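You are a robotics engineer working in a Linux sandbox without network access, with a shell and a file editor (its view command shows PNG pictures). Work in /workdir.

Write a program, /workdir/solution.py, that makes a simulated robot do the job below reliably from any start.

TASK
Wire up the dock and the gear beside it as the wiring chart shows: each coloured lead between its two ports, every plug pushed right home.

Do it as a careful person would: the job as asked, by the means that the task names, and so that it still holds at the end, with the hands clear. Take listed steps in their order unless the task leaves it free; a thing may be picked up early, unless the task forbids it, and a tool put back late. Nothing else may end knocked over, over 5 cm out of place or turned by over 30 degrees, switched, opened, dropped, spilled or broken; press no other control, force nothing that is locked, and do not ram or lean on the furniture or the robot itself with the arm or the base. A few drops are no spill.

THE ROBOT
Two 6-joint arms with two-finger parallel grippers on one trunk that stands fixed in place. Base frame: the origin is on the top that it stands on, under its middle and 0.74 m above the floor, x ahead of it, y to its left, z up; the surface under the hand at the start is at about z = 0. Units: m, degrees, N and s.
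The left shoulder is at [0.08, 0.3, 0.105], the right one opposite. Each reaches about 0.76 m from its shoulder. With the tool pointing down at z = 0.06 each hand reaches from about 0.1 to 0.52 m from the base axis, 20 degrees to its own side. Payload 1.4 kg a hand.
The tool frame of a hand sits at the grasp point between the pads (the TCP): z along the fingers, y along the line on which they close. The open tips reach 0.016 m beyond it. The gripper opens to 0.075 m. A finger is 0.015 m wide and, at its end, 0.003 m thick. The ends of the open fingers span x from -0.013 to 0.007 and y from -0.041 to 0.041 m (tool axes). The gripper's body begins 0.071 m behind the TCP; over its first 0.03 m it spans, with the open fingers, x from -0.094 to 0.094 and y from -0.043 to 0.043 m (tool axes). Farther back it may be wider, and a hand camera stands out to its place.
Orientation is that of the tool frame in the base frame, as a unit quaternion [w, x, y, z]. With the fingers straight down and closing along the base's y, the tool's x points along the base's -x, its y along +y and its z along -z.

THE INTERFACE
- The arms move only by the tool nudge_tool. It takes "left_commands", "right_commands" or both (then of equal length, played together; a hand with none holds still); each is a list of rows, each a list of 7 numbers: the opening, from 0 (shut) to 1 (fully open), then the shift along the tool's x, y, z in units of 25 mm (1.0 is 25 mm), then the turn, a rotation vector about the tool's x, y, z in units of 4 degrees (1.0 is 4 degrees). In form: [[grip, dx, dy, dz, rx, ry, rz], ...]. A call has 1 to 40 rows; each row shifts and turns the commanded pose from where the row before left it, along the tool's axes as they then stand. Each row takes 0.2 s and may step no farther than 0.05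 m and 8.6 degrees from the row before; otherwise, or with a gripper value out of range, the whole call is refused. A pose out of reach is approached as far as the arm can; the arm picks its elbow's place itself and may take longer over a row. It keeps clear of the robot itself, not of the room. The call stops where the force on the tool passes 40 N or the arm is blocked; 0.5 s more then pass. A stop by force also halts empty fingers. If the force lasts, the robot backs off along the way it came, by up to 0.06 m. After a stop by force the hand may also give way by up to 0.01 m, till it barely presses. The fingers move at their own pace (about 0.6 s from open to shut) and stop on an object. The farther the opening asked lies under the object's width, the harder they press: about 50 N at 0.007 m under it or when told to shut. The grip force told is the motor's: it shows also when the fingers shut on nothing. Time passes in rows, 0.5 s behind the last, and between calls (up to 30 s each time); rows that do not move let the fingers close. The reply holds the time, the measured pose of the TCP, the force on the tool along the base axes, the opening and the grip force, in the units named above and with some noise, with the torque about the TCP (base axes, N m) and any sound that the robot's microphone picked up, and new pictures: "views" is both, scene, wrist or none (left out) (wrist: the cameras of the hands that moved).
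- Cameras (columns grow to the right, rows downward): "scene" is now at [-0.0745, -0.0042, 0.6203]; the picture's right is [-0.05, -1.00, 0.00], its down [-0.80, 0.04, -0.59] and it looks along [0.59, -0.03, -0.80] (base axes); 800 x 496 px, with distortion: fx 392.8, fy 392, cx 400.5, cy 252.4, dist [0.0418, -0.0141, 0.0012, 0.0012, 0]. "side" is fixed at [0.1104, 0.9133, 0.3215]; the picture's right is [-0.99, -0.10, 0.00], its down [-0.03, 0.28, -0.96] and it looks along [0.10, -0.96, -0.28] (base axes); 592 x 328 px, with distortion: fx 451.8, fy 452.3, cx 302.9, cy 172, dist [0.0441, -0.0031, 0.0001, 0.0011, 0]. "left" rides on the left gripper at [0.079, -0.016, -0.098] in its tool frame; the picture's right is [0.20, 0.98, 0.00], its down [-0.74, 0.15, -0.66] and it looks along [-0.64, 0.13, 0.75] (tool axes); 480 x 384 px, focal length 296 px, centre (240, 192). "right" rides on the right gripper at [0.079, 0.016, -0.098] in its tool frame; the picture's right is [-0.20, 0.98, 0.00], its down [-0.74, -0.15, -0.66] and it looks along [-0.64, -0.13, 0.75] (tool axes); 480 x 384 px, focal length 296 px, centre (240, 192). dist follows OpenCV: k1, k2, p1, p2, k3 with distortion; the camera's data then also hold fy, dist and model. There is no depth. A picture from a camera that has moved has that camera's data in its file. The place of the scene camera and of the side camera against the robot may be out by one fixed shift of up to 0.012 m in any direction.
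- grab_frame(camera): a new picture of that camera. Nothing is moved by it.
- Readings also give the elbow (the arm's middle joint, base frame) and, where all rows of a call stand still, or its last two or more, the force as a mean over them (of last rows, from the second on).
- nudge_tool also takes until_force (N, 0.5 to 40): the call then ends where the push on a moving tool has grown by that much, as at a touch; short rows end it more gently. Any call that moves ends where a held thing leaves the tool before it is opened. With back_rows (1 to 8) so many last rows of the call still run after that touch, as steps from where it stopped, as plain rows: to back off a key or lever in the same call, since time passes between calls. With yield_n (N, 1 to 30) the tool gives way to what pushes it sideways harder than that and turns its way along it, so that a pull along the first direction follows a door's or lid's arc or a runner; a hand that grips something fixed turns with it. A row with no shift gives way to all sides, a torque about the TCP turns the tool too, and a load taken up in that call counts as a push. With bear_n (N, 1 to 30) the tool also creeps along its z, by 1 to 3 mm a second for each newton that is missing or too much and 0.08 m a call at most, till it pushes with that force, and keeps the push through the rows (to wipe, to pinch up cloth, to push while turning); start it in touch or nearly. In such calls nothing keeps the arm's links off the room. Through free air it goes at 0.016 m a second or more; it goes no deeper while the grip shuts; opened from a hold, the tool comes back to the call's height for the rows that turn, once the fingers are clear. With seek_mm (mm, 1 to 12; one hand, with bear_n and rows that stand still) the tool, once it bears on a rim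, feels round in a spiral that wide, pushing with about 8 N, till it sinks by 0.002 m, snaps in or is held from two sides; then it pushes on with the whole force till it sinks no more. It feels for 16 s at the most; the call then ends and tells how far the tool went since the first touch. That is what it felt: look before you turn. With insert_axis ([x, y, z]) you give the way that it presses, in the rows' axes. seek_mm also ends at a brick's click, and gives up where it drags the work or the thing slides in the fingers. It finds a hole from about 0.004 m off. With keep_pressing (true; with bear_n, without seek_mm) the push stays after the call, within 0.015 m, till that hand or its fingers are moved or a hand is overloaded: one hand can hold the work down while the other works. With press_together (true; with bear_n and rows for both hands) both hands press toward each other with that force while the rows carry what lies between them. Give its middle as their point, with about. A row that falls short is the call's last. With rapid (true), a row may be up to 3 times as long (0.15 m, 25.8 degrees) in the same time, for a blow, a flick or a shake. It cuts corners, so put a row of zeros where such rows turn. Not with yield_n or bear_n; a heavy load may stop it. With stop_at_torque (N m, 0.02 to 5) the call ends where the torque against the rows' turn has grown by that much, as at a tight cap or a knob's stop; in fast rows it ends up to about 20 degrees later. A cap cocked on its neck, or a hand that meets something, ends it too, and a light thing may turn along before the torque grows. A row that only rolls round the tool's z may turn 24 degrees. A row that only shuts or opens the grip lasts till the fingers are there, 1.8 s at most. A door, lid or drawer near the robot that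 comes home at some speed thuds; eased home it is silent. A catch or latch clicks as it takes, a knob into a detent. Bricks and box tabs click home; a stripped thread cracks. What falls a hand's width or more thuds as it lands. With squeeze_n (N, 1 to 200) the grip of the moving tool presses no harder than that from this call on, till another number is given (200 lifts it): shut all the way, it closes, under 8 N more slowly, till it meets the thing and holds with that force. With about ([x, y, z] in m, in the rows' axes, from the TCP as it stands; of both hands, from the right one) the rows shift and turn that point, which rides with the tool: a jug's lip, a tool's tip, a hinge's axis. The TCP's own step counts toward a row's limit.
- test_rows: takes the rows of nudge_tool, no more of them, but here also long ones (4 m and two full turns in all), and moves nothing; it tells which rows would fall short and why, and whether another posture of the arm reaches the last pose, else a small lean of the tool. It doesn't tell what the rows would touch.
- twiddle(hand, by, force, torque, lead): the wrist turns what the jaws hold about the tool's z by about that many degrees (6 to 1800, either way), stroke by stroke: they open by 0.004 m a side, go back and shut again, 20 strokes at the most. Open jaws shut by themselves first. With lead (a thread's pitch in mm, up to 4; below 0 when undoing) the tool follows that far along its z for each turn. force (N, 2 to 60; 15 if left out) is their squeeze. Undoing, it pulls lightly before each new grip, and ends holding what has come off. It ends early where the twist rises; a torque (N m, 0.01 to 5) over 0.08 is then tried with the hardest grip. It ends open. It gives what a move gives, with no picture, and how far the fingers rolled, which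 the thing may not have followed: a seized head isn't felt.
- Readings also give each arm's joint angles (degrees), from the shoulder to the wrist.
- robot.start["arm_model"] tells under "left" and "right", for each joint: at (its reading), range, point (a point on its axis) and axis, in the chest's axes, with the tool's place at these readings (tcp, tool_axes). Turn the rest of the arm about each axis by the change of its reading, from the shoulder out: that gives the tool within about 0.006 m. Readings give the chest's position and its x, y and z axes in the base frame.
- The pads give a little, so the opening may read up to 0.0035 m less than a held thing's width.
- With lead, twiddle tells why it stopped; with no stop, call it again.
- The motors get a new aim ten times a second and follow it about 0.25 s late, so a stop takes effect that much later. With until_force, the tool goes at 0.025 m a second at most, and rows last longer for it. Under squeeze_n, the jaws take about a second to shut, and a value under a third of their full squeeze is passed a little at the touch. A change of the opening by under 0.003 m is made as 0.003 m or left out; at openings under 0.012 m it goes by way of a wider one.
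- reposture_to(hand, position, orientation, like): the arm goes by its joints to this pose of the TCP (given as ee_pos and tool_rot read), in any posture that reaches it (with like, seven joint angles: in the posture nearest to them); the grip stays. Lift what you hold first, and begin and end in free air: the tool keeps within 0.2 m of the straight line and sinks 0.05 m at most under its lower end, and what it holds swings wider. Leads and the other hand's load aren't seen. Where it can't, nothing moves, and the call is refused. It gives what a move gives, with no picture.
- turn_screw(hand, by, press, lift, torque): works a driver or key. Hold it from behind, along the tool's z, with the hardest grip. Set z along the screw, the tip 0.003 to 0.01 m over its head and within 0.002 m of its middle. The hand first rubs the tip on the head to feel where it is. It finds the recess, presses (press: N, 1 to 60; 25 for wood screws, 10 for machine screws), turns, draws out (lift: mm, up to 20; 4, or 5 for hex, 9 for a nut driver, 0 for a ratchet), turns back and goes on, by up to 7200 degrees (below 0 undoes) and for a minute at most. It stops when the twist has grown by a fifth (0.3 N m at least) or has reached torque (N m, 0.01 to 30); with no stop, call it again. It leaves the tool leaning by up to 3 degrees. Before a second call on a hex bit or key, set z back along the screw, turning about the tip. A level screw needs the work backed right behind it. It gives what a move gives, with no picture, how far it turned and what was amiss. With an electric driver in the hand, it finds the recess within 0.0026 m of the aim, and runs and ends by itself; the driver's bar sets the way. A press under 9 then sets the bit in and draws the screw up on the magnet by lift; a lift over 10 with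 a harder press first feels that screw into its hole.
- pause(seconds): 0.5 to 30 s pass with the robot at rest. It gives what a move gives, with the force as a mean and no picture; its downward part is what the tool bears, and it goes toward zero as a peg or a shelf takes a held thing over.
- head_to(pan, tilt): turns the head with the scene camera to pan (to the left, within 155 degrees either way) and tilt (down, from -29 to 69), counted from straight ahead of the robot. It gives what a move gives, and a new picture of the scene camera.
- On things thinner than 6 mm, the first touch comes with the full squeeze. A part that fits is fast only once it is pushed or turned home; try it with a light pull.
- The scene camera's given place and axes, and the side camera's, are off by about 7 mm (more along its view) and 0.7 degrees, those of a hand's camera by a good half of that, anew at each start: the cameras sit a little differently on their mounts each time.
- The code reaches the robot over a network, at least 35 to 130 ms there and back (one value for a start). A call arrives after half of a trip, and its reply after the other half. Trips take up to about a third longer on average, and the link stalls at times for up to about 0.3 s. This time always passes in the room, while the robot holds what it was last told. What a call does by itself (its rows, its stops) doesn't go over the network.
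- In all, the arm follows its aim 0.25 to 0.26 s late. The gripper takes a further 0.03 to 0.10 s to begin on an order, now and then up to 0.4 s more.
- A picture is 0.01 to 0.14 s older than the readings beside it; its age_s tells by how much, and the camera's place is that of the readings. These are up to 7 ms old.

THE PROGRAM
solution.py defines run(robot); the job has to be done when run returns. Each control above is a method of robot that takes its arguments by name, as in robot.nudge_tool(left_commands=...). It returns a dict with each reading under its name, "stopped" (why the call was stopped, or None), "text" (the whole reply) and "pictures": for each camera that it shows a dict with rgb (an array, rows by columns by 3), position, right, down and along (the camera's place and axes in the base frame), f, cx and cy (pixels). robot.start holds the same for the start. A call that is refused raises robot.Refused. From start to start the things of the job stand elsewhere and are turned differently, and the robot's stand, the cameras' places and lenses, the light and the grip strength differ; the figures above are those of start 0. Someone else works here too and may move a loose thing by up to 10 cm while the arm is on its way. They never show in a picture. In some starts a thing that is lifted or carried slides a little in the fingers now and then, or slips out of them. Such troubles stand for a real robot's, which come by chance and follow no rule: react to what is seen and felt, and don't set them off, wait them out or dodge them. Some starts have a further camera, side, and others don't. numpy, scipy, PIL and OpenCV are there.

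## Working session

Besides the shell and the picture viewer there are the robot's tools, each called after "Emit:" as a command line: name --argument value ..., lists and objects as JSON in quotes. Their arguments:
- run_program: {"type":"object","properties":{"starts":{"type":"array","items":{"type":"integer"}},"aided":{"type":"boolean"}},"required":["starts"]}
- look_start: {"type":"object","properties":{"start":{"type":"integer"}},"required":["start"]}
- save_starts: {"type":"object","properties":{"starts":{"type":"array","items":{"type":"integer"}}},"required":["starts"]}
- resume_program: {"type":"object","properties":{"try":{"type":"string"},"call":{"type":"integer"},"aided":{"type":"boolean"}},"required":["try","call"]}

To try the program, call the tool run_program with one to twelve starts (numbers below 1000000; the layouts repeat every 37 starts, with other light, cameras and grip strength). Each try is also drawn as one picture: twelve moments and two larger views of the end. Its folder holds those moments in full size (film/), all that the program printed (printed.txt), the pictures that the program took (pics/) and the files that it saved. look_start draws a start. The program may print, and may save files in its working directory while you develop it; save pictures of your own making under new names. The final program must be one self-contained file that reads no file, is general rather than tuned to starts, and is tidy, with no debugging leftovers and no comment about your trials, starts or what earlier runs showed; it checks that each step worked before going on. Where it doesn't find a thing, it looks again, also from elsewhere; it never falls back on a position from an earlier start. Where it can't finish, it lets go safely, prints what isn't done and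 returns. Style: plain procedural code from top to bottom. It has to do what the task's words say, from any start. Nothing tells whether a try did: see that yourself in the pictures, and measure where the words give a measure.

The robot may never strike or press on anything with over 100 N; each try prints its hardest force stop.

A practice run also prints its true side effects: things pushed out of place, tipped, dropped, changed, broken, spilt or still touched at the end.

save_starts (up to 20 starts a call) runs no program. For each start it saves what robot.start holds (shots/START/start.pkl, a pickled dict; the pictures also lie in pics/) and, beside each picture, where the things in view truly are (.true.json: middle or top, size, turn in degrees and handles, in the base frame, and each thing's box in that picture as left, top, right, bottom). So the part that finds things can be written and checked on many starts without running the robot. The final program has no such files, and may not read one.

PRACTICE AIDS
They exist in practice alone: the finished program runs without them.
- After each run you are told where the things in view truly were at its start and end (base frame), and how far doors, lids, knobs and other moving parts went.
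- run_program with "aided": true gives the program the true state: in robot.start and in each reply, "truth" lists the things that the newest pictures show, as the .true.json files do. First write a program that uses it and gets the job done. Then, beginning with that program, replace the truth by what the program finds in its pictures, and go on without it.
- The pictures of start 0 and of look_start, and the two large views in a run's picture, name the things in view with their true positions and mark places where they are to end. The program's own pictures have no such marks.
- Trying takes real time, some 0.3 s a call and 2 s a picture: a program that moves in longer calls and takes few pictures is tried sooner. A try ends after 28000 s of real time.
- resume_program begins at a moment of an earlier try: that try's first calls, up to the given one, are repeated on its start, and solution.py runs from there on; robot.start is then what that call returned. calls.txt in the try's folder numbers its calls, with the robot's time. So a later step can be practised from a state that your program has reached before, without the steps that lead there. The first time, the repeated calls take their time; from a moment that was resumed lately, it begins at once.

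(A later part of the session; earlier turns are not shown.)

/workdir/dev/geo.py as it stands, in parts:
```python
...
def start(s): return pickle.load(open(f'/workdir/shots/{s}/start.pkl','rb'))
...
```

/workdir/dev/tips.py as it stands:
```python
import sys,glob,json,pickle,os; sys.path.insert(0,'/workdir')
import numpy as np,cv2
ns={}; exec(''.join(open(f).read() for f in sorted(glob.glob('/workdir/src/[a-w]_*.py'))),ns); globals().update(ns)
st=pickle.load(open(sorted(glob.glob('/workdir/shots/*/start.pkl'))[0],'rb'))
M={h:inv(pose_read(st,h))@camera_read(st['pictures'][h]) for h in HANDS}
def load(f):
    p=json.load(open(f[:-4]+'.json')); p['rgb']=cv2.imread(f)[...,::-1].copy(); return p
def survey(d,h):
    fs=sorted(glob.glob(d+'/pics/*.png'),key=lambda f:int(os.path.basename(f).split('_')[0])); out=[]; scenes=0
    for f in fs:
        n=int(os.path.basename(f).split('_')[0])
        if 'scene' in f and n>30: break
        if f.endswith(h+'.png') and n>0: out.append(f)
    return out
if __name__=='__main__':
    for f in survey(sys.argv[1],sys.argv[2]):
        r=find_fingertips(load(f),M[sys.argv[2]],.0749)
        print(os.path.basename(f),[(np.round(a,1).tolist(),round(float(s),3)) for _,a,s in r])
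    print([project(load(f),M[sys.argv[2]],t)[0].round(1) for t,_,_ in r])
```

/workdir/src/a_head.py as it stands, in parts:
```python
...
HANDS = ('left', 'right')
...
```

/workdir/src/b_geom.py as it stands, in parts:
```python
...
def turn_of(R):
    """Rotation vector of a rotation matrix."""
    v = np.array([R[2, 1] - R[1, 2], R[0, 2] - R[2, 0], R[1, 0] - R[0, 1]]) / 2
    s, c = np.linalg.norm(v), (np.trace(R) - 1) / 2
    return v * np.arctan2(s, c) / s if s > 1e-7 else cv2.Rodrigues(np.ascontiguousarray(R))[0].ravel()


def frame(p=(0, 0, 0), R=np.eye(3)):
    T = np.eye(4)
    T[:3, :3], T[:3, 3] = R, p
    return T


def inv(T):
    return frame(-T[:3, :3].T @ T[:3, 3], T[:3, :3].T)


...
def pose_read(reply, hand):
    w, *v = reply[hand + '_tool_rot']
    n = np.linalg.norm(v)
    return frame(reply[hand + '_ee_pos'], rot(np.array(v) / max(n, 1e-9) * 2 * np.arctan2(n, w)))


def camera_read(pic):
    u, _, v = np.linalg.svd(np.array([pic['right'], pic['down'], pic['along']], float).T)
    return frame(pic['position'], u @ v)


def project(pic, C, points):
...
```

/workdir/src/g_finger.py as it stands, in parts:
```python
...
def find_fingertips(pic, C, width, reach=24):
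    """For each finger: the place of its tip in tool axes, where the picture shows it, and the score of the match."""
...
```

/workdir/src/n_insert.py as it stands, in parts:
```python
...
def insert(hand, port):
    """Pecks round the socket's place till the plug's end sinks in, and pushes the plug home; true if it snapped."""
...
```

View /workdir/v/a.png

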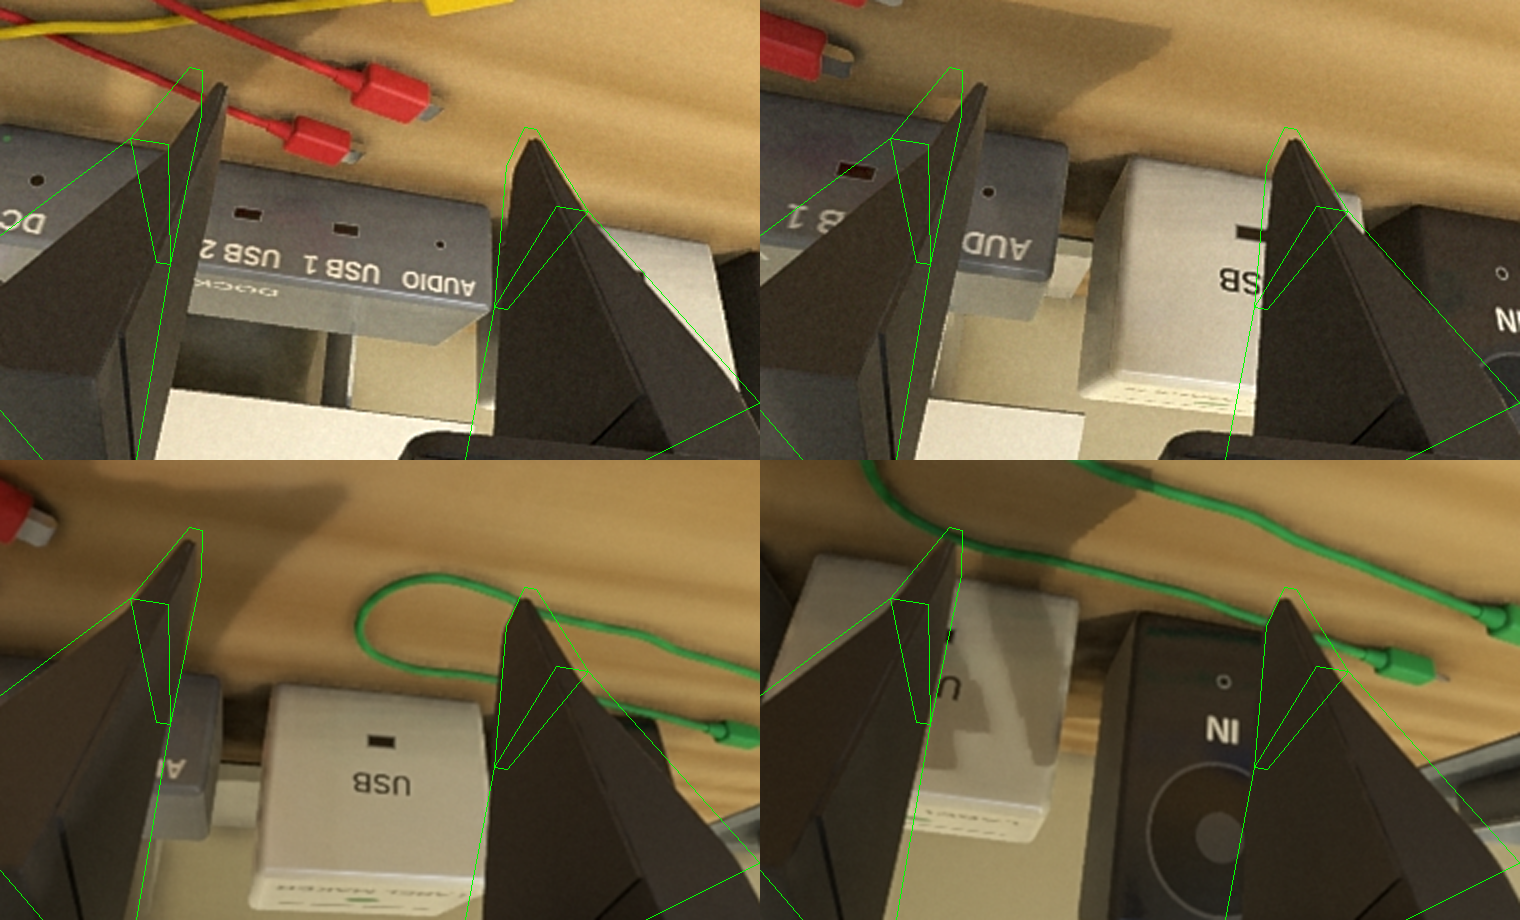

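```bash
cd /workdir; rm -f v/a.png; head -c 3000 runs/072_start291/calls.txt; echo; ls runs/072_start291 | head; python3 - <<'E'
import sys; sys.path.insert(0,'dev')
from tips import *
for s in (291,254):
    d=pickle.load(open(f'shots/{s}/start.pkl','rb'))
    for h in HANDS:
        r=find_fingertips(d['pictures'][h],inv(pose_read(d,h))@camera_read(d['pictures'][h]),d[h+'_width'])
        print(s,h,[(np.round(a,1).tolist(),round(float(s),3)) for _,a,s in r], np.round(np.linalg.norm(r[0][1]-r[1][1]),1))
        print(np.round(inv(pose_read(d,h))@camera_read(d['pictures'][h]),4)[:3].tolist())
ims=[cv2.imread(f'shots/{s}/pics/000_left.png') for s in (291,254)]
cv2.imwrite('v/a.png',cv2.resize(np.hstack(ims),None,fx=1.6,fy=1.6))
E
```

```text
1 2.3 s reposture_to
2 3.0 s reposture_to
3 5.2 s nudge_tool
4 6.0 s reposture_to
5 8.2 s nudge_tool
6 9.0 s reposture_to
7 10.2 s head_to
8 11.5 s head_to
9 14.3 s nudge_tool
10 16.2 s nudge_tool
11 18.0 s nudge_tool
12 20.0 s nudge_tool
13 21.9 s nudge_tool
14 24.9 s nudge_tool
15 28.0 s nudge_tool
16 30.4 s nudge_tool
17 33.6 s nudge_tool
18 35.5 s nudge_tool
19 37.5 s nudge_tool
20 38.9 s nudge_tool
21 40.3 s nudge_tool
22 41.6 s nudge_tool
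23 43.0 s nudge_tool
24 44.0 s nudge_tool
25 46.3 s nudge_tool
26 47.6 s nudge_tool
27 49.0 s nudge_tool
28 50.4 s nudge_tool
29 51.8 s nudge_tool
30 53.1 s nudge_tool
31 54.5 s nudge_tool
32 55.8 s nudge_tool
33 57.2 s nudge_tool
34 58.2 s nudge_tool
35 61.0 s nudge_tool
36 61.7 s reposture_to
37 64.7 s nudge_tool
38 66.4 s nudge_tool
39 68.2 s nudge_tool
40 70.3 s nudge_tool
41 72.2 s nudge_tool
42 75.2 s nudge_tool
43 77.0 s nudge_tool
44 78.4 s nudge_tool
45 79.8 s nudge_tool
46 81.2 s nudge_tool
47 82.5 s nudge_tool
48 83.9 s nudge_tool
49 85.2 s nudge_tool
50 86.6 s nudge_tool
51 87.6 s nudge_tool
52 88.6 s nudge_tool
53 89.9 s nudge_tool
54 91.3 s nudge_tool
55 92.6 s nudge_tool
56 94.0 s nudge_tool
57 95.4 s nudge_tool
58 96.8 s nudge_tool
59 98.1 s nudge_tool
60 99.5 s nudge_tool
61 100.8 s nudge_tool
62 101.8 s nudge_tool
63 104.2 s nudge_tool
64 105.0 s reposture_to
65 106.0 s head_to
66 110.5 s nudge_tool
67 113.3 s nudge_tool
68 114.8 s nudge_tool
69 116.0 s nudge_tool
70 117.8 s nudge_tool
71 118.8 s nudge_tool
72 122.0 s nudge_tool
73 122.8 s reposture_to
74 124.2 s nudge_tool
75 125.5 s nudge_tool
76 126.3 s nudge_tool
77 127.1 s nudge_tool
78 127.9 s nudge_tool
79 129.4 s nudge_tool
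80 130.8 s nudge_tool
81 132.0 s nudge_tool
82 133.4 s nudge_tool
83 134.1 s nudge_tool
84 135.0 s nudge_tool
85 135.8 s nudge_tool
86 137.9 s nudge_tool
87 139.1 s nudge_tool
88 140.2 s nudge_tool
89 141.6 s nudge_tool
90 142.4 s nudge_tool
91 144.0 s nudge_tool
92 145.1 s nudge_tool
93 146.3 s nudge_tool
94 147.7 s nudge_tool
95 148.7 s nudge_tool
96 150.2 s nudge_tool
97 151.4 s nudge_tool
98 152.6 s nudge_tool
99 154.0 s nudge_tool
100 154.8 s nudge_tool
101 156.3 s nudge_tool
102 157.5 s nudge_tool
103 158.6 s nudge_tool
104 160.0 s nudge_tool
105 161.0 s nudge_tool
106 162.5 s nudge_tool
107 163.7 s nudge_tool
108 164.9 s nudge_tool
109 166.2 s nudge_tool
110 167.0 s nudge_tool
111 168.6 s nudge_tool
112 169.7 s nudge_tool
113 170.9 s nudge_tool
114 172.3 s nudge_tool
115 173.0 s nudge_tool
116 174.6 s nudge_tool
117 175.8 s nudge_tool
118 176.9 s nudge_tool
119 178.3 s nudge_tool
120 179.1 s nudge_tool
121 180.7 s nudge_tool
122 181.8 s nudge_tool
123 183.0 s nudge_tool
124 184.3 s nudge_tool
125 185.1 s nudge_tool
126 186.7 s nudge_tool
127 187.8 s nudge_tool
128 189.0 s nudge_tool
129 190.4 s nudge_tool
130 191.2 s nudge_tool
131 192.7 s nudge_tool
132 193.9 s nudge_tool
133 195.0 s nudge_tool
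134 196.4 s nudge_tool
135 197.4 s nudge_tool
136 198.9 s nudge_tool
137 200.1 s nudge_tool
138 201.3 s nudge_
calls.txt
film
film.png
pics
printed.txt
solution.py
291 left [([326.9, 170.5], 0.949), ([174.8, 119.1], 0.767)] 160.5
[[0.204, -0.7386, -0.6425, 0.0734], [0.979, 0.1534, 0.1345, -0.0148], [-0.0008, -0.6564, 0.7544, -0.0927]]
291 right [([330.9, 124.8], 0.579), ([146.4, 163.9], 0.984)] 188.5
[[-0.201, -0.7389, -0.6431, 0.0778], [0.9796, -0.1512, -0.1324, 0.0152], [0.0006, -0.6566, 0.7542, -0.0972]]
254 left [([322.4, 169.5], 0.974), ([169.3, 115.3], 0.786)] 162.3
[[0.2043, -0.7391, -0.6419, 0.0779], [0.9789, 0.156, 0.132, -0.0161], [0.0025, -0.6553, 0.7553, -0.0987]]
254 right [([346.1, 123.0], 0.558), ([159.8, 165.9], 0.989)] 191.2
[[-0.2016, -0.7393, -0.6425, 0.0784], [0.9795, -0.1499, -0.1347, 0.0148], [0.0033, -0.6564, 0.7544, -0.0971]]
```

View /workdir/v/a.png

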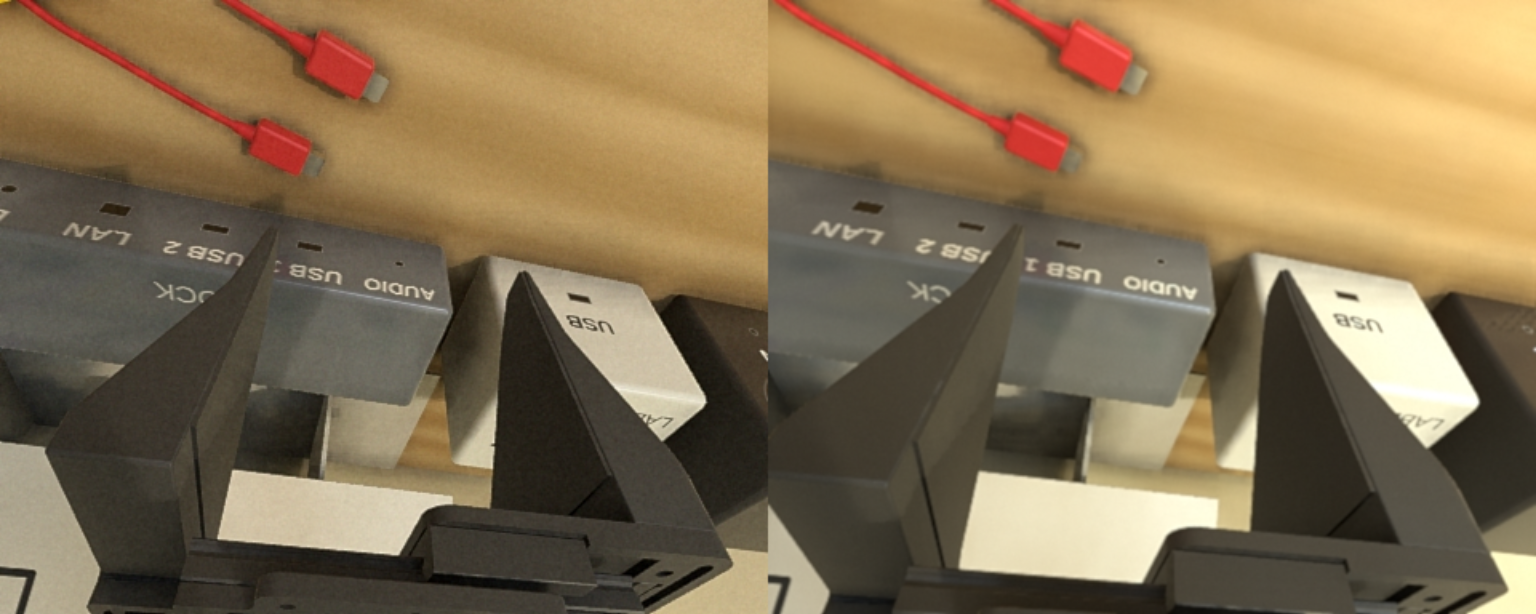

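```bash
cd /workdir; python3 - <<'E'
import sys; sys.path.insert(0,'dev')
from tips import *
d=pickle.load(open('shots/291/start.pkl','rb'))
for h in HANDS:
    C=inv(pose_read(d,h))@camera_read(d['pictures'][h])
    for f in survey('runs/072_start291',h):
        r=find_fingertips(load(f),C,.075)
        print(h,os.path.basename(f),[(np.round(a,1).tolist(),round(float(s),3)) for _,a,s in r])
    print([project(load(f),C,t)[0].round(1) for t,_,_ in r])
E
sed -n 1,40p src/f_room.py; cat src/p_main.py; ls shots | wc -l; grep -n "told mount" src/*.py
```

```text
left 010_left.png [([327.0, 170.0], 0.975), ([169.4, 142.7], 0.796)]
left 011_left.png [([326.8, 169.8], 0.978), ([171.5, 141.6], 0.809)]
left 012_left.png [([327.0, 170.0], 0.979), ([134.3, 106.0], 0.735)]
left 014_left.png [([326.7, 169.8], 0.955), ([125.0, 103.3], 0.591)]
left 015_left.png [([326.5, 172.6], 0.821), ([170.4, 142.6], 0.899)]
left 016_left.png [([327.1, 170.0], 0.974), ([169.7, 141.9], 0.891)]
left 018_left.png [([326.8, 169.8], 0.975), ([169.4, 141.9], 0.806)]
left 019_left.png [([326.8, 169.9], 0.979), ([170.5, 142.5], 0.894)]
left 021_left.png [([326.8, 169.8], 0.972), ([169.9, 143.1], 0.887)]
left 022_left.png [([326.8, 169.7], 0.869), ([164.7, 153.1], 0.614)]
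[array([326.9, 160.5]), array([148.7, 128.7])]
right 046_right.png [([316.5, 135.6], 0.955), ([146.2, 164.5], 0.874)]
right 048_right.png [([316.2, 134.7], 0.961), ([146.7, 163.8], 0.984)]
right 049_right.png [([316.2, 134.7], 0.959), ([145.7, 162.6], 0.783)]
right 050_right.png [([316.3, 135.2], 0.962), ([140.4, 140.5], 0.728)]
right 052_right.png [([315.5, 132.5], 0.843), ([146.4, 163.8], 0.985)]
right 053_right.png [([316.5, 134.9], 0.963), ([163.1, 160.7], 0.728)]
[array([326.7, 132.8]), array([156.7, 162.4])]


# ---------------------------------------------------------------- keeping clear of things

WALL_Y = -.635
BOXES = np.array([[0, right, -1, depth, left, height] for left, right, height, depth, _ in DEVICES.values()] + [
    [.05, -.36, -1, .09, -.23, .17],  # the router's aerials
    [.09, -.29, -1, 1, .19, .25], [.15, -.29, -1, 1, .19, .6],  # the chart on its stand
    [.24, -2, -1, 1, 2, 2], [-2, -2, -1, 2, WALL_Y, 2]])
FINGER = np.array([  # three cross-sections of a finger from its tip up, in tool axes, y from its pad outward
    [[6.7, 0, 16], [6.7, 2.9, 16], [-5.5, 0, 16], [-5.5, 2.5, 16]],
    [[6.7, .9, -11], [6.7, 7.8, -11], [-28.6, .9, -10], [-28.6, 4, -10]],
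    [[6.7, 3.3, -51], [6.7, 24.3, -51], [-82, 3.3, -41.5], [-82, 15, -41.5]]]) / 1000
FINGER_POINTS = np.r_[np.linspace(FINGER[0], FINGER[1], 5).reshape(-1, 3), np.linspace(FINGER[1], FINGER[2], 8)[1:].reshape(-1, 3),
                      [[-.094, 0, -.043], [-.094, .02, -.043], [-.094, .02, -.06], [-.045, .033, -.052], [.007, .033, -.052]]]
PALM = np.array([[x, y, -.073, .012] for x in (-.082, -.043, -.004) for y in (-.036, 0, .036)] + [[-.043, 0, z, .038] for z in (-.105, -.14, -.175)])


def arm_balls(hand, q, width, loaded=True):
    """Points on the fingers, then balls that cover a held plug, the rest of the hand and the arm down to its shoulder."""
    T, axes, points = forward(S['arm'][hand], q)
    lens, fingers = S['mount'][hand], FINGER_POINTS + [0, width / 2, 0]
    cube = lens[:3, 3] - .012 * lens[:3, 2]
    rise = np.cross(points[3] - points[2], axes[2]) * .23
    load = apply(S['load'][hand], [[.008, 0, 0], [-.006, 0, 0]]) if loaded and hand in S['load'] else np.zeros((0, 3))
    centres = np.r_[apply(T, np.r_[fingers, fingers * [1, -1, 1], load, [cube, cube * [.5, .5, 1] - [0, 0, .008]], PALM[:, :3]]),
                    [points[4] + .028 * axes[4], points[3]], np.linspace(points[3], points[2] + rise, 5)[1:], np.linspace(points[2], points[1], 4)]
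    return centres, np.r_[np.zeros(2 * len(fingers)), [.007] * len(load), .014, .008, PALM[:, 3], [.055] * 2, [.06] * 8]


def fixed_balls():
    """Balls that cover the head's pole and both arms' feet."""
    left, right = (moved(S['base'], S['cal'][hand][:6]) for hand in HANDS)
    pole = apply((left + right) / 2, np.linspace([0, 0, .03], [-.11, 0, .58], 9))
    feet = [apply(base, [.06, y, z]) for base, y in ((left, .3), (right, -.3)) for z in (.03, .1)]
    return np.r_[pole, feet], np.r_[[.065] * 2, [.04] * 7, [.055] * 4]


def robot_balls(hand):
    """Balls that cover the other arm and the robot's fixed parts."""


def run(robot):
    begin(robot)
    trouble = get_ready()
    if trouble:
        print('Nothing is wired:', trouble)
    else:
        wire_all()
        for port, (device, label, *_) in enumerate(PORTS):
            if port not in S['home']:
                print(f'Not done: the {colour_of(port)} lead is not in the {label} port of the {device}')
    for hand in HANDS:
        park(hand)
39
src/e_cal.py:11:    S['cal'][hand], S['mount'][hand] = cal, S['told mount'][hand] @ moved(np.eye(4), cal[15:])
src/g_finger.py:35:    found = find_fingertips(pic, S['told mount'][hand], S['reply'][hand + '_width'])
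src/i_move.py:146:    S['told mount'] = {hand: inv(pose_read(start, hand)) @ camera_read(start['pictures'][hand]) for hand in HANDS}
```

```bash
cd /workdir; cat src/o_run.py; cat src/t1.py; cat mk mkfinal
```

```text
# ---------------------------------------------------------------- the job
# S['misses'] lists the tries that failed, each by the lead's colour, the place and the hand.
# S['absent'] lists the colours and places where a close look showed no plug.
# S['laid'] is the plug that had to be laid down last.

def misses(colour):
    return [miss for miss in S['misses'] if miss[0] == colour]


def best_hand(plug):
    """The hand that can plug it in directly, or else after a change of grip, or else one that can at least move it."""
    colour, P = plug['colour'], plug['P']

    def effort(hand):
        steps = (0, .15, .4, .8)[steps_needed(hand, plug, P)]
        reach = np.linalg.norm((P[:3, 3] - S['arm'][hand]['points'][0])[:2])
        across = min(abs(PORTS[port][3] - S['arm'][hand]['points'][0, 1]) for port in plug['ports'])
        failed = sum(miss[2] == hand for miss in misses(colour))
        return steps + .3 * abs(reach - .27) + 3 * max(0, reach - .48) + .4 * across + .1 * failed ** 2
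    return min(HANDS, key=effort)


def pick_up(plug, view):
    """Gets the plug into a hand, ready for its port, after moving it to a handier place if need be; gives that plan, or None."""
    size, drags, fumble = plug_size(plug['colour']), 0, None
    passes = len(misses(plug['colour']))
    for _ in range(7):
        hand = S['last hand'] = best_hand(plug)
        park(HANDS[hand == 'left'])
        plug = look_closely(hand, plug)
        if plug is None:
            return None
        backs, crowd = [back for back in crossings(plug) if back < .07], crowding(plug)
        plug['P'] = rolled_pose(plug, fumble) if fumble else plug['P']
        crossed, crowded, rolled = bool(backs), crowd > 25, abs(roll_of(plug['P'])) > 1
        blocked, fumble = min(backs, default=1) < .04 or crowd > 130 or fumble is not None and not rolled, None
        P = drag_cord(hand, plug, view, max(backs + [0]), blocked) if (crossed or blocked) and drags < 2 else None
        if P is not None:
            plug, drags = dict(plug, P=P), drags + 1
            continue
        P, plan = plug['P'], next(direct_plans(plug, plug['P'], [hand]), None)
        steps = regrip_plan(hand, plug, view, crossed, crowded) if (crossed or crowded or not plan) and not rolled else None
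        if steps:
            held, (P, plan) = take_in_two_grips(hand, plug, *steps), steps[2:]
        elif plan:
            held = take(hand, plan['T'], plan['width'])
        else:
            P, passes = pass_on(hand, plug, view, passes), passes + 1
            P = drag_cord(hand, plug, view) if P is None else P
            if P is None:
                return None
            plug = dict(plug, P=P)
            continue
        if fits(held, size[1]):
            S['load'][hand] = gripped(tool(hand), P)
            slide(hand, over(plan['T'], .04))
            return plan
        let_go(hand, plan['width'])
        plug = dict(plug, P=lying(middle(P if held else plug['P']), heading((P if held else plug['P'])[:, 0]), size))
        fumble = 0 if held is None else held if held > .008 else None
    return None


def wire(plug, view):
    """Gets one plug into a free port of its lead; true if it went in."""
    plan = pick_up(plug, view)
    if plan is None:
        return False
    hand, port = plan['hand'], plan['port']
    if plug_in(hand, plug['colour'], port):
        leave_plug(hand, port)
    else:
        lost = opening(hand) < .008
        put_away(hand, port, view)
        if not lost:
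            return False
    check_port(port, view)
    return port in S['home']


def ports_for(plug, plugs):
    """The ports that this plug may go to: of two plugs side by side the left one takes the left port, or the cord would loop.
    If the lead's other plug doesn't show, it may lie on a side that is hidden."""
    ports, P, view = free_ports(plug['colour']), plug['P'], plug['view']
    mates = [inv(P) @ other['P'] for other in plugs if other['colour'] == plug['colour'] and other is not plug and other['sure'] > .5]
    sides = [M[1, 3] for M in mates if M[0, 0] > .3 and np.linalg.norm(M[:2, 3]) < .16][:1]
    if not mates:
        sides = [y for y in (-.053, .053) if sample(view['hidden'], project(view['pic'], view['C'], apply(P, [-.014, y, 0]))).all()]
    return [ports[int(sides[0] > 0)]] if len(sides) == 1 and len(ports) == 2 else ports


def noted(notes, plug):
    return sum(note[0] == plug['colour'] and np.linalg.norm(note[1] - middle(plug['P'])) < .025 for note in notes)


def choose_plug(view):
    """The plug to do next: of a lead that is begun, or one close to the fronts, or one whose lead will not come to lie on other plugs."""
    plugs = [plug for colour in COLOURS if free_ports(colour) for plug in find_plugs(view, colour)[:len(free_ports(colour)) + 1]]
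    plugs = [plug for plug in plugs if plug['sure'] > .45]
    for plug in plugs:
        plug['ports'] = ports_for(plug, plugs)

    def rank(plug):
        colour, place = plug['colour'], middle(plug['P'])
        left, right = (PORTS[port][3] for port in S['wiring'][colour])
        x, y = np.reshape([middle(other['P'])[:2] for other in plugs if other['colour'] != colour and other['sure'] > .5], (-1, 2)).T
        buried = .1 * (right - .02 < y) * (y < left + .02) * (x > -.25) + .25 * (np.minimum(abs(y - left), abs(y - right)) < .06) * (x > -.11)
        failed = .06 * len(misses(colour)) + .3 * (noted(S['misses'], plug) // 2 + noted(S['absent'], plug))
        urgent = .3 * (len(free_ports(colour)) == 1) + .3 * (place[0] > -.05 and place[1] < .2 and plug['sure'] > .6) + .1 * place[0]
        return failed + buried.sum() - urgent + .25 * (left + right) + .02 * len(plug['ports']) + max(0, .6 - plug['sure']) * 2
    return min([plug for plug in plugs if noted(S['absent'], plug) < (4 if plug['sure'] > .7 else 2)], key=rank, default=None)


def hand_near(place):
    hand = min(HANDS, key=lambda hand: abs(np.linalg.norm(place[:2] - S['arm'][hand]['points'][0, :2]) - .28))
    park(HANDS[hand == 'left'])
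    return hand


def cord_in_view(view, colour, near, ahead, steps):
    """The cord that runs in this direction from near this point on, as far as it can be seen."""
    traces = []
    for x, y in product((.038, .023), np.linspace(-.012, .012, 7)):
        cord, marks = trace_cord(view, colour, frame(np.r_[near, 0], about(2, heading(-ahead))) @ frame([x, y, 0]), steps)
        clear = (marks > .15) & ~sample(view['hidden'], project(view['pic'], view['C'], np.insert(cord, 2, .003, axis=1)))
        seen = np.r_[0, np.flatnonzero(clear[1:] & clear[:-1]) + 1]
        end = seen[np.r_[np.diff(seen) > 7, True].argmax()] + 1
        traces.append((cord[:end], marks[:end]))
    return max(traces, key=lambda trace: trace[1].sum())


def cord_from_afar(view, colour, plug):
    """The lead's cord as the scene camera shows it, running toward this plug or else toward a loose end, and the length that lies before it."""
    if plug:
        cord = cord_in_view(plug['view'], colour, apply(plug['P'], [-.038, 0, 0])[:2], -plug['P'][:2, 0], 30)[0]
        if len(cord) > 13:
            return cord[::-1], CORD_LENGTH - .032 - .008 * len(cord)
    for port in S['home'].intersection(S['wiring'][colour]):
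        eye, rear = view['C'][:3, 3], apply(port_pose(port), [-.038, 0, 0])
        return cord_in_view(view, colour, (eye + (rear - eye) * eye[2] / (eye[2] - rear[2]))[:2], np.array([-1, 0]), 52)[0], 0
    spots = view['low'] + np.argwhere(desk_map(view, colour) * view['seen'] > .6) * view['cell']
    traces = [cord_in_view(view, colour, spot, way, 40) for spot in spots[::len(spots) // 8 + 1] for way in np.r_[np.eye(2), -np.eye(2)]]
    return sorted(traces, key=lambda trace: -trace[1].sum())[len(misses(colour)) % 3][0] if traces else [], 0


def follow_lead(colour, stuck=None):
    """Follows the cord to a loose end. If no plug shows there, or one that is stuck, draws that end out. Gives the plug to go for, or None."""
    view = desk_view(0)
    far, before = cord_from_afar(view, colour, stuck)
    for n in range(len(far) - 8, 5, -6):
        hand = hand_near(far[n])
        close = look_at(hand, np.r_[far[n], 0], heading(far[n] - far[n - 2]), 0, .02)
        if close is None:
            continue
        for plug in find_plugs(close, colour):
            if plug['sure'] > .5 and not noted(S['absent'] + S['misses'], plug):
                return plug
        cord, marks = cord_in_view(close, colour, far[n - 4], far[n - 2] - far[n - 4], 18)
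        if len(cord) > 5:
            end = dict(colour=colour, P=lying(2 * cord[-1] - cord[-4], heading(cord[-1] - cord[-4]), plug_size(colour)), view=close)
            P = drag_cord(hand, dict(end, cord=cord[::-1], marks=marks[::-1], length=before + .008 * (n - 4 + len(cord))), view, .04)
            if P is not None:
                return dict(end, P=P)
    return None


def search_desk(colour, view):
    """Looks over the desk with the hands' cameras for a plug that the scene camera can't make out, the likeliest places first."""
    shown = desk_map(view, colour) * view['seen']
    chance = cv2.GaussianBlur(shown, (0, 0), .006 / view['cell']) + .12 * (1 - view['seen'])
    places = view['low'] + np.moveaxis(np.indices(chance.shape), 0, 2) * view['cell']
    chance[(places[..., 0] > -.04) | (places[..., 0] < -.38) | (abs(places[..., 1]) > .56)] = -1
    while chance.max() >= 0:
        place = places[np.unravel_index(chance.argmax(), chance.shape)]
        chance[np.linalg.norm(places - place, axis=2) < .12] = -1
        hand = hand_near(place)
        close = look_at(hand, np.r_[place, 0], 0, len(S['misses']), .04)
        for plug in find_plugs(close, colour) if close else ():
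            found = plug['sure'] > .45 and noted(S['absent'], plug) < 2 and look_closely(hand, plug)
            if found:
                return found
    return None


def next_plug(view, variant):
    """The plug to go for: one that was just laid down, or the best one in view, or else one that a search turns up."""
    laid, S['laid'] = S['laid'], None
    if laid and variant < 3:
        near = [plug for plug in find_plugs(view, laid['colour']) if plug['sure'] > .5 and np.linalg.norm(middle(plug['P']) - middle(laid['P'])) < .1]
        return dict(min(near, key=lambda plug: np.linalg.norm(middle(plug['P']) - middle(laid['P'])), default=laid), ports=laid['ports'])
    plug = choose_plug(view)
    if plug and noted(S['misses'], plug) > noted(S['absent'], plug) and len(misses(plug['colour'])) % 2:
        found = follow_lead(plug['colour'], plug)
    elif plug is None and variant:
        colours = [colour for colour in COLOURS if free_ports(colour)]
        colour = colours[variant % len(colours)]
        found = variant % 3 and follow_lead(colour) or search_desk(colour, view)
    else:
        return plug
    return dict(found, ports=free_ports(found['colour'])) if found else plug


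def wire_all(rounds=45):
    S['misses'], S['absent'], S['laid'], variant = [], [], None, 0
    for _ in range(rounds):
        view = desk_view(variant)
        if S['popped'] or len(S['home']) == len(PORTS):
            check_ports(sorted(S['home']), view)
            if len(S['home']) == len(PORTS):
                return
            view = desk_view(variant)
        plug = next_plug(view, variant)
        if plug and wire(plug, view):
            S['misses'], variant = [miss for miss in S['misses'] if miss[0] != plug['colour']], 0
            continue
        if plug:
            S['misses'].append((plug['colour'], middle(plug['P']), S['last hand']))
        elif variant:
            check_ports(range(len(PORTS)), view)
        variant += 1
_slide=slide
def slide(h,T,**k):
    r=_slide(h,T,**k); show(h,'slide %.1f'%(T[2,3]*1000)); return r
def run(robot):
    begin(robot)
    try:
        say(get_ready(), S['wiring'])
        for h in HANDS: say(h,len(S['fixes'][h]),len(S['touches'][h]),h in S['tips'],'\n',S['cal'][h])
        v=desk_view(0)
    finally: done()
#!/bin/bash
cd /workdir/src; cat [a-w]_*.py x_dbg.py y_trace.py $1 > ../solution.py
#!/bin/bash
cd /workdir/src; cat [a-w]_*.py > ../solution.py
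```

```bash
cd /workdir; for d in runs/0[5-7]*_start*; do echo "$(tail -1 $d/calls.txt | awk '{print $1,$2}') $d"; done | sort -k2 -n | awk '{a[NR]=$0} END{print NR; print a[int(NR/2)]; for(i=NR-11;i<=NR;i++) print a[i]}'; cat src/x_dbg.py src/y_trace.py src/t2.py; sed -n 135,156p src/i_move.py; grep -n "sight_fingers\|tip sightings\|'tips'" src/*.py
```

```text
123
716 931.3 runs/071_start249
1384 1717.4 runs/066_start205
1361 1845.7 runs/070_start239
1321 1875.3 runs/052_start82
1288 1906.9 runs/072_start293
1491 2094.8 runs/052_start74
1911 2419.7 runs/072_start285
1677 2473.5 runs/053_start145
1665 2736.7 runs/053_start111
2136 3018.9 runs/052_start100
2569 3972.2 runs/053_start126
4021 4321.4 runs/053_start118
12664 9672.1 runs/072_start291


import pickle, glob, time, sys
np.set_printoptions(precision=4, suppress=True, linewidth=170)
LOG = []
OUT = open('dbg.txt', 'w')
def say(*a): print(len(LOG) - 1 + S.get('call0', 0), *a, file=OUT, flush=True)
def slim(o):
    if isinstance(o, dict): return {k: slim(v) for k, v in o.items() if k not in ('rgb', 'maps', 'view', 'robot', 'reply', 'pic', 'hidden')}
    if isinstance(o, (list, tuple)): return type(o)(slim(v) for v in o)
    return o
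_note = note
def note(reply):
    r = dict(reply); r['pictures'] = slim(reply['pictures'])
    r['state'] = pickle.dumps(slim({k: v for k, v in S.items() if k not in ('told', 'fixes')})); r['nfix'] = {h: len(f) for h, f in S['fixes'].items()}; r['aim'] = dict(S.get('aim', {})); LOG.append(r)
    for l in reply['text'].split('\n'):
        k = l.split(':')[0]
        if not (l == 'heard: snap' or k.startswith(('left_', 'right_', 'chest', 'head', 'time', 'picture')) or 'joints allow' in k or 'so far' in k): say('   >>', l[:300])
    return _note(reply)
def show(h, tag=''):
    T = tool(h); r = S['reply']; R = T[:3, :3]
    say(tag, 'p', (T[:3, 3] * 1000).round(1), 'tilt %.1f roll %.1f yaw %.1f' % tuple(np.degrees([np.arcsin(-R[2, 0]), np.arcsin(R[2, 1]), np.arctan2(-R[0, 1], R[1, 1])])), 'F', r[h + '_contact_force'], 'w', r[h + '_width'], r[h + '_gripper_force'])
def done():
    pickle.dump(dict(log=LOG, S=slim(S)), open('log.pkl', 'wb'))
def restore(robot, *runs):
    Ds = [pickle.load(open(f + '/log.pkl', 'rb')) for run in runs for f in glob.glob(f'/workdir/runs/{run:03d}_*')]
    D, i = min(((D, i) for D in Ds for i in range(len(D['log']))), key=lambda c: abs(c[0]['log'][c[1]]['time'] - robot.start['time']) + sum(np.abs(np.subtract(c[0]['log'][c[1]][h + '_joint angles'], robot.start[h + '_joint angles'])).sum() for h in HANDS)); r = D['log'][i]
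    S.update(snaps=0, stops=0, popped=False, snapped=set(), redone=set(), seat={}, refused={h: [] for h in HANDS}, misses=[], absent=[])
    S.update(D['S']); S.update(pickle.loads(r['state'])); S.update(robot=robot, pic={h: dict(f=296., cx=240., cy=192.) for h in HANDS}); S['call0'] = i + S.get('call0', 0)
    S['home'] = set(S['home'])
    S['fixes'] = {h: f[:r['nfix'][h]] for h, f in S['fixes'].items()}
    note(robot.start)
def desc(P):
    R = P[:3, :3]; return '%s yaw %.1f pitch %.1f roll %.1f' % ((P[:3, 3] * 1000).round(1), heading(R[:, 0]), np.degrees(np.arcsin(R[2, 0])), np.degrees(np.arcsin(R[2, 1])))
def tr(name='plug'):
    return [(t['centre'], t.get('yaw'), t.get('tilt')) for t in S['reply'].get('truth', []) if name in t['name']]
def _fmt(v):
    if isinstance(v, np.ndarray) and v.shape == (4, 4): return desc(v)
    if isinstance(v, dict) and 'P' in v: return '%s %s sure %.2f' % (v.get('colour'), desc(v['P']), v.get('sure', -1))
    if isinstance(v, dict): return 'dict'
    if isinstance(v, float): return '%.4f' % v
    if isinstance(v, list): return 'list%d' % len(v)
    return str(v)[:60]
def _trace(name, after=None):
    f = globals()[name]
    def g(*a, **k):
        t0 = time.process_time(); r = f(*a, **k)
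        say(name, *[_fmt(x) for x in a if not isinstance(x, (np.ndarray, dict, list))], '->', _fmt(r), after(r, *a, **k) if after else '', 't %.0f' % S['reply']['time'], 'cpu %.1f' % (time.process_time() - t0) if time.process_time() - t0 > 3 else '')
        return r
    globals()[name] = g
def true_plugs(colour):
    out = []
    for t in S['reply'].get('truth', []):
        if t['name'] == colour + ' plug': out.append((np.round(apply(S['base'], t['centre']) * 1000).astype(int).tolist(), t.get('yaw', 0) + 90, t.get('tilt')))
    return out
_trace('rolled_pose'); _trace('get_ready'); _trace('choose_plug', lambda r, v: r and r['ports']); _trace('pass_on'); _trace('carry'); _trace('take_in_two_grips',lambda r,h,p,T,w,g,pl:desc(g)+' off %s'%(gap(pl['T'],tool(h))[:3]*1000).round(1)); _trace('put_away'); _trace('drag_cord'); _trace('plug_in'); _trace('push_anew'); _trace('look_at_port'); _trace('press_again'); _trace('search_desk'); _trace('follow_lead')
_trace('look_closely', lambda r, h, p: r and 'clutter %s%s' % (crowding(r), ''.join('x%d' % (c * 1000) for c in crossings(r)[::8])))
_trace('take', lambda r, h, T, w: 'off %s F %s' % ((gap(T, tool(h))[:3] * 1000).round(1), force(h).round(0)))
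_trace('rear_rise', lambda r, h, c: 'tilt %.1f tcp in plug %s' % (np.degrees(np.arcsin(S['load'][h][2, 0])), (inv(S['load'][h])[:3, 3] * 1000).round(1)))
_follow = follow
TRACK = []
def follow(h, joints, *a, **k):
    r = _follow(h, joints, *a, **k)
    if TRACK: TRACK.append('%s%s' % ((tip_place(h, TRACK[0]) * 1000).round(1), '' if r else 'STOP'))
    return r
_peck = peck
def peck(h, port, y, z, **k):
    TRACK[:] = [port]; r = _peck(h, port, y, z, **k); say('  peck %.1f %.1f' % (y * 1e3, z * 1e3), *TRACK[1:], force(h).round(0)); TRACK.clear(); return r
_ff = feel_front
def feel_front(h, port):
    TRACK[:] = [port]; r = _ff(h, port); say('  feel', *TRACK[1:], r); TRACK.clear(); return r
_ph = push_home
def push_home(h, port):
    TRACK[:] = [port]; r = _ph(h, port); say('  push', r, *TRACK[1:]); TRACK.clear(); return r
_cbs = correct_by_sight
def correct_by_sight(h):
    a = S['skew'] @ tool(h) @ S['load'][h]; r = _cbs(h); say('  sight', r, (gap(a, S['skew'] @ tool(h) @ S['load'][h])[:3] * 1000).round(1)); return r
_run = run
def run(robot):
    try: _run(robot)
    finally: done()
        note(S['robot'].reposture_to(hand=hand, position=T[:3, 3].tolist(), like=np.degrees(np.insert(S['aim'][hand], 2, 0)).tolist(),
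                                     orientation=np.r_[np.cos(angle / 2), v / angle * np.sin(angle / 2)].tolist()))
    except S['robot'].Refused:
        pass


def begin(robot):
    start = robot.start
    S.update(robot=robot, base=np.eye(4), arm={}, cal={}, mount={}, tips={}, pic={}, q={}, load={}, grip=dict.fromkeys(HANDS, 1.))
    S.update(home=set(), snapped=set(), redone=set(), seat={}, snaps=0, stops=0, popped=False)
    S['told'] = {hand: load_arm(start, hand) for hand in HANDS}
    S['told mount'] = {hand: inv(pose_read(start, hand)) @ camera_read(start['pictures'][hand]) for hand in HANDS}
    S['fixes'], S['touches'], S['refused'] = ({hand: [] for hand in HANDS} for _ in range(3))
    S['tip sightings'] = {hand: ([], []) for hand in HANDS}
    note(start)
    S['aim'] = dict(S['q'])


def place_row(row):
    S['base'] = inv(frame([row[0], row[1], 0], rot([0, 0, row[2]])))
    for hand in HANDS:
        use_calibration(hand, np.zeros(len(CAL_SPREAD)))
src/e_cal.py:42:        if hand in S['tips']:
src/e_cal.py:43:            pic, tips, seen = S['tips'][hand]
src/g_finger.py:32:def sight_fingers(hand):
src/g_finger.py:34:    pic, sightings = S['pic'][hand], S['tip sightings'][hand]
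src/g_finger.py:42:    S['tips'][hand] = pic, [f[0] for f in found], np.array([np.median(b[b[:, 0] > b[-1, 0] - .03, 1:], 0) for b in best])
src/i_move.py:148:    S['tip sightings'] = {hand: ([], []) for hand in HANDS}
src/k_ready.py:61:            known = sight_fingers(hand)
src/t1.py:8:        for h in HANDS: say(h,len(S['fixes'][h]),len(S['touches'][h]),h in S['tips'],'\n',S['cal'][h])
```

```bash
cd /workdir; python3 - <<'E'
import sys; sys.path.insert(0,'dev')
from tips import *
nom={}
out=[]
for f in sorted(glob.glob('shots/*/start.pkl')):
    d=pickle.load(open(f,'rb'))
    for h,s in zip(HANDS,(1,-1)):
        C=inv(pose_read(d,h))@camera_read(d['pictures'][h])
        R=np.array([[.204*s,.979,0],[-.74,.152*s,-.656],[-.642,.133*s,.755]]).T
        u,_,v=np.linalg.svd(R); N=frame([.079,-.016*s,-.098],u@v)
        g=inv(N)@C
        out.append(np.r_[g[:3,3]*1000,np.degrees(turn_of(g[:3,:3]))])
out=np.array(out); print('told minus nominal, camera axes',out.mean(0).round(2),out.std(0).round(2),np.abs(out).max(0).round(2))
E
ls runs/070_start239; ls runs | wc -l; cat runs/072_start290/pics/000_left.json
```

```text
told minus nominal, camera axes [ 0.14 -0.04  0.7  -0.08 -0.02 -0.03] [0.98 0.76 1.43 0.06 0.07 0.07] [2.1  1.92 7.79 0.22 0.2  0.2 ]
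calls.txt
dbg.txt
film
film.png
log.pkl
pics
printed.txt
solution.py
227
{"position": [0.153, 0.4824, 0.2092], "right": [-0.2117, 0.9773, 0.002], "down": [0.7466, 0.1604, 0.6455], "along": [0.6306, 0.1382, -0.7637], "f": 296.1, "cx": 240.0, "cy": 192.0, "age_s": 0.042}
```

```bash
cd /workdir; python3 - <<'E'
import sys; sys.path.insert(0,'dev')
from tips import *
np.set_printoptions(precision=1,suppress=True,linewidth=200)
rows=[];seen=set();store={}
for f in sorted(glob.glob('runs/0[4-7]*/log.pkl')):
    st=f.split('start')[1].split('/')[0]
    if st in seen: continue
    try: D=pickle.load(open(f,'rb'))['S']
    except Exception as e: continue
    if 'told mount' not in D or not os.path.exists(os.path.dirname(f)+'/pics/000_left.png'): continue
    if D.get('call0'): continue
    seen.add(st)
    for h,s in zip(HANDS,(1,-1)):
        R=np.array([[.204*s,.979,0],[-.74,.152*s,-.656],[-.642,.133*s,.755]]).T
        u,_,v=np.linalg.svd(R); N=frame([.079,-.016*s,-.098],u@v)
        g=inv(N)@D['told mount'][h]
        c=D['cal'][h]
        best=[max([x[0] for x in t],default=0) for t in D['tip sightings'][h]] if 'tip sightings' in D else [0,0]
        rows.append(np.r_[int(st),s,g[:3,3]*1000,c[15:18]*1000,np.degrees(c[18:]),h in D['tips'],np.array(best)*100,[len(t) for t in D['tip sightings'][h]]])
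        store[os.path.dirname(f),h]=(D['told mount'][h],D['mount'][h])
pickle.dump(store,open('dev/mounts.pkl','wb'))
rows=np.array(rows); print(len(rows)); print('std',rows.std(0)); print('mean',rows.mean(0))
for r in rows[np.argsort(-abs(rows[:,7]))[:14]]: print(r)
print('lowest scores')
for r in rows[np.argsort(rows[:,12:14].min(1))[:14]]: print(r)
E
```

```text
238
std [81.9  1.   1.   0.7  1.   2.5  2.5  5.1  0.2  0.2  0.3  0.1  6.4 10.9  1.6  1. ]
mean [122.4   0.    0.1   0.    0.5  -0.3  -0.2  -0.7   0.3   0.2  -0.    1.   97.3  95.1   4.2   3. ]
[ 31.    1.   -0.2   0.2   5.8  -2.   -0.9 -15.1   0.5   0.3  -0.1   1.   97.4  92.9   3.    4. ]
[ 33.   -1.   -1.1  -1.2   5.2   0.    5.8 -14.6   0.2   0.4  -0.    1.   96.4  96.1   3.    2. ]
[148.   -1.   -1.1  -0.5   3.6   0.5  -2.  -13.3   0.3   0.   -0.3   1.   93.1  96.7   2.    5. ]
[137.    1.   -0.3  -0.   -0.6   2.5  -1.3  13.3  -0.1   0.3   0.3   1.   99.1  97.3   3.    5. ]
[ 18.   -1.   -0.1  -1.4   3.5   0.6   4.  -12.9   0.3   0.3   0.2   1.   94.7  97.7   3.    4. ]
[95.  -1.   1.5 -2.6  0.5  1.6  7.9 12.3  0.2  0.7 -0.3  1.  98.3 96.2  7.   2. ]
[30.   1.  -0.2 -0.3 -0.4 -3.8 -4.2 12.1  0.  -0.2  0.6  1.  97.  96.4  3.   3. ]
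[ 72.    1.   -0.3   0.7   1.9  -3.3  -2.8 -11.8   0.7   0.1  -0.2   1.   98.4  91.7   9.    1. ]
[163.   -1.    1.1   0.2   2.   -0.9  -1.4 -11.7   0.1  -0.2  -0.4   1.   95.7  97.    6.    3. ]
[71.   1.  -0.3  0.3 -0.5  1.2  1.9 11.6  0.1 -0.   0.1  1.  96.2 96.9  3.   3. ]
[205.    1.   -0.    0.9   2.   -2.8  -3.7 -11.1   0.1   0.3   0.    1.   96.8  92.1   5.    3. ]
[118.   -1.   -0.4   1.    2.2   2.    0.6 -10.6   0.5   0.1  -0.1   1.   95.8  95.2   4.    3. ]
[248.    1.   -0.8   0.4   1.6  -1.8  -2.3 -10.6   0.4   0.2   0.4   1.   98.2  94.5   3.    4. ]
[187.    1.   -0.7  -0.   -0.3  -0.4   0.1  10.5   0.4   0.4   0.    1.   97.3  95.1   3.    4. ]
lowest scores
[ 7.   1.  -0.5  0.3 -0.3 -0.3  1.1 -0.1  0.3  0.  -0.   0.  99.1  0.   8.   0. ]
[250.    1.   -0.9   0.4  -0.3   0.4   1.7  -4.4   0.3   0.    0.1   0.   97.6   0.    7.    0. ]
[239.    1.   -0.7  -0.2  -0.5  -0.1   2.2  -5.1   0.6   0.3   0.2   0.   97.5   0.    5.    0. ]
[249.   -1.    0.4   0.2   2.    0.6   0.    2.    0.1   0.3   0.2   0.    0.   94.5   0.    3. ]
[77.   1.  -0.8  0.8  0.3 -2.  -1.2  1.2  0.2  0.1  0.3  1.  97.2 90.8  7.   1. ]
[37.   1.   0.2  0.7  0.1 -1.9  0.1 -4.2  0.5  0.1  0.7  1.  96.9 91.   6.   1. ]
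[ 72.    1.   -0.3   0.7   1.9  -3.3  -2.8 -11.8   0.7   0.1  -0.2   1.   98.4  91.7   9.    1. ]
[191.    1.    0.1   0.8  -0.1  -5.5  -1.5  -2.7  -0.1   0.    0.4   1.   96.9  91.8   5.    1. ]
[ 3.   1.  -1.1  0.8  0.1 -1.4 -5.8 -2.  -0.1  0.3  0.1  1.  98.2 92.   6.   2. ]
[205.    1.   -0.    0.9   2.   -2.8  -3.7 -11.1   0.1   0.3   0.    1.   96.8  92.1   5.    3. ]
[257.    1.   -0.1  -0.1  -0.5   2.3  -2.   -4.    0.4   0.3   0.6   1.   97.4  92.3   7.    1. ]
[213.   -1.   -1.7  -0.7   0.8   4.7   0.2  -5.    0.2   0.2  -0.3   1.   92.6  98.6   2.    5. ]
[155.   -1.   -0.7   0.2   1.3  -3.2   0.7  -3.4   0.3  -0.1  -0.4   1.   98.4  92.7   5.    3. ]
[224.    1.   -0.7   0.7   0.3  -1.1  -2.7   1.1   0.3   0.2   0.1   1.   95.6  92.7   4.    3. ]
```

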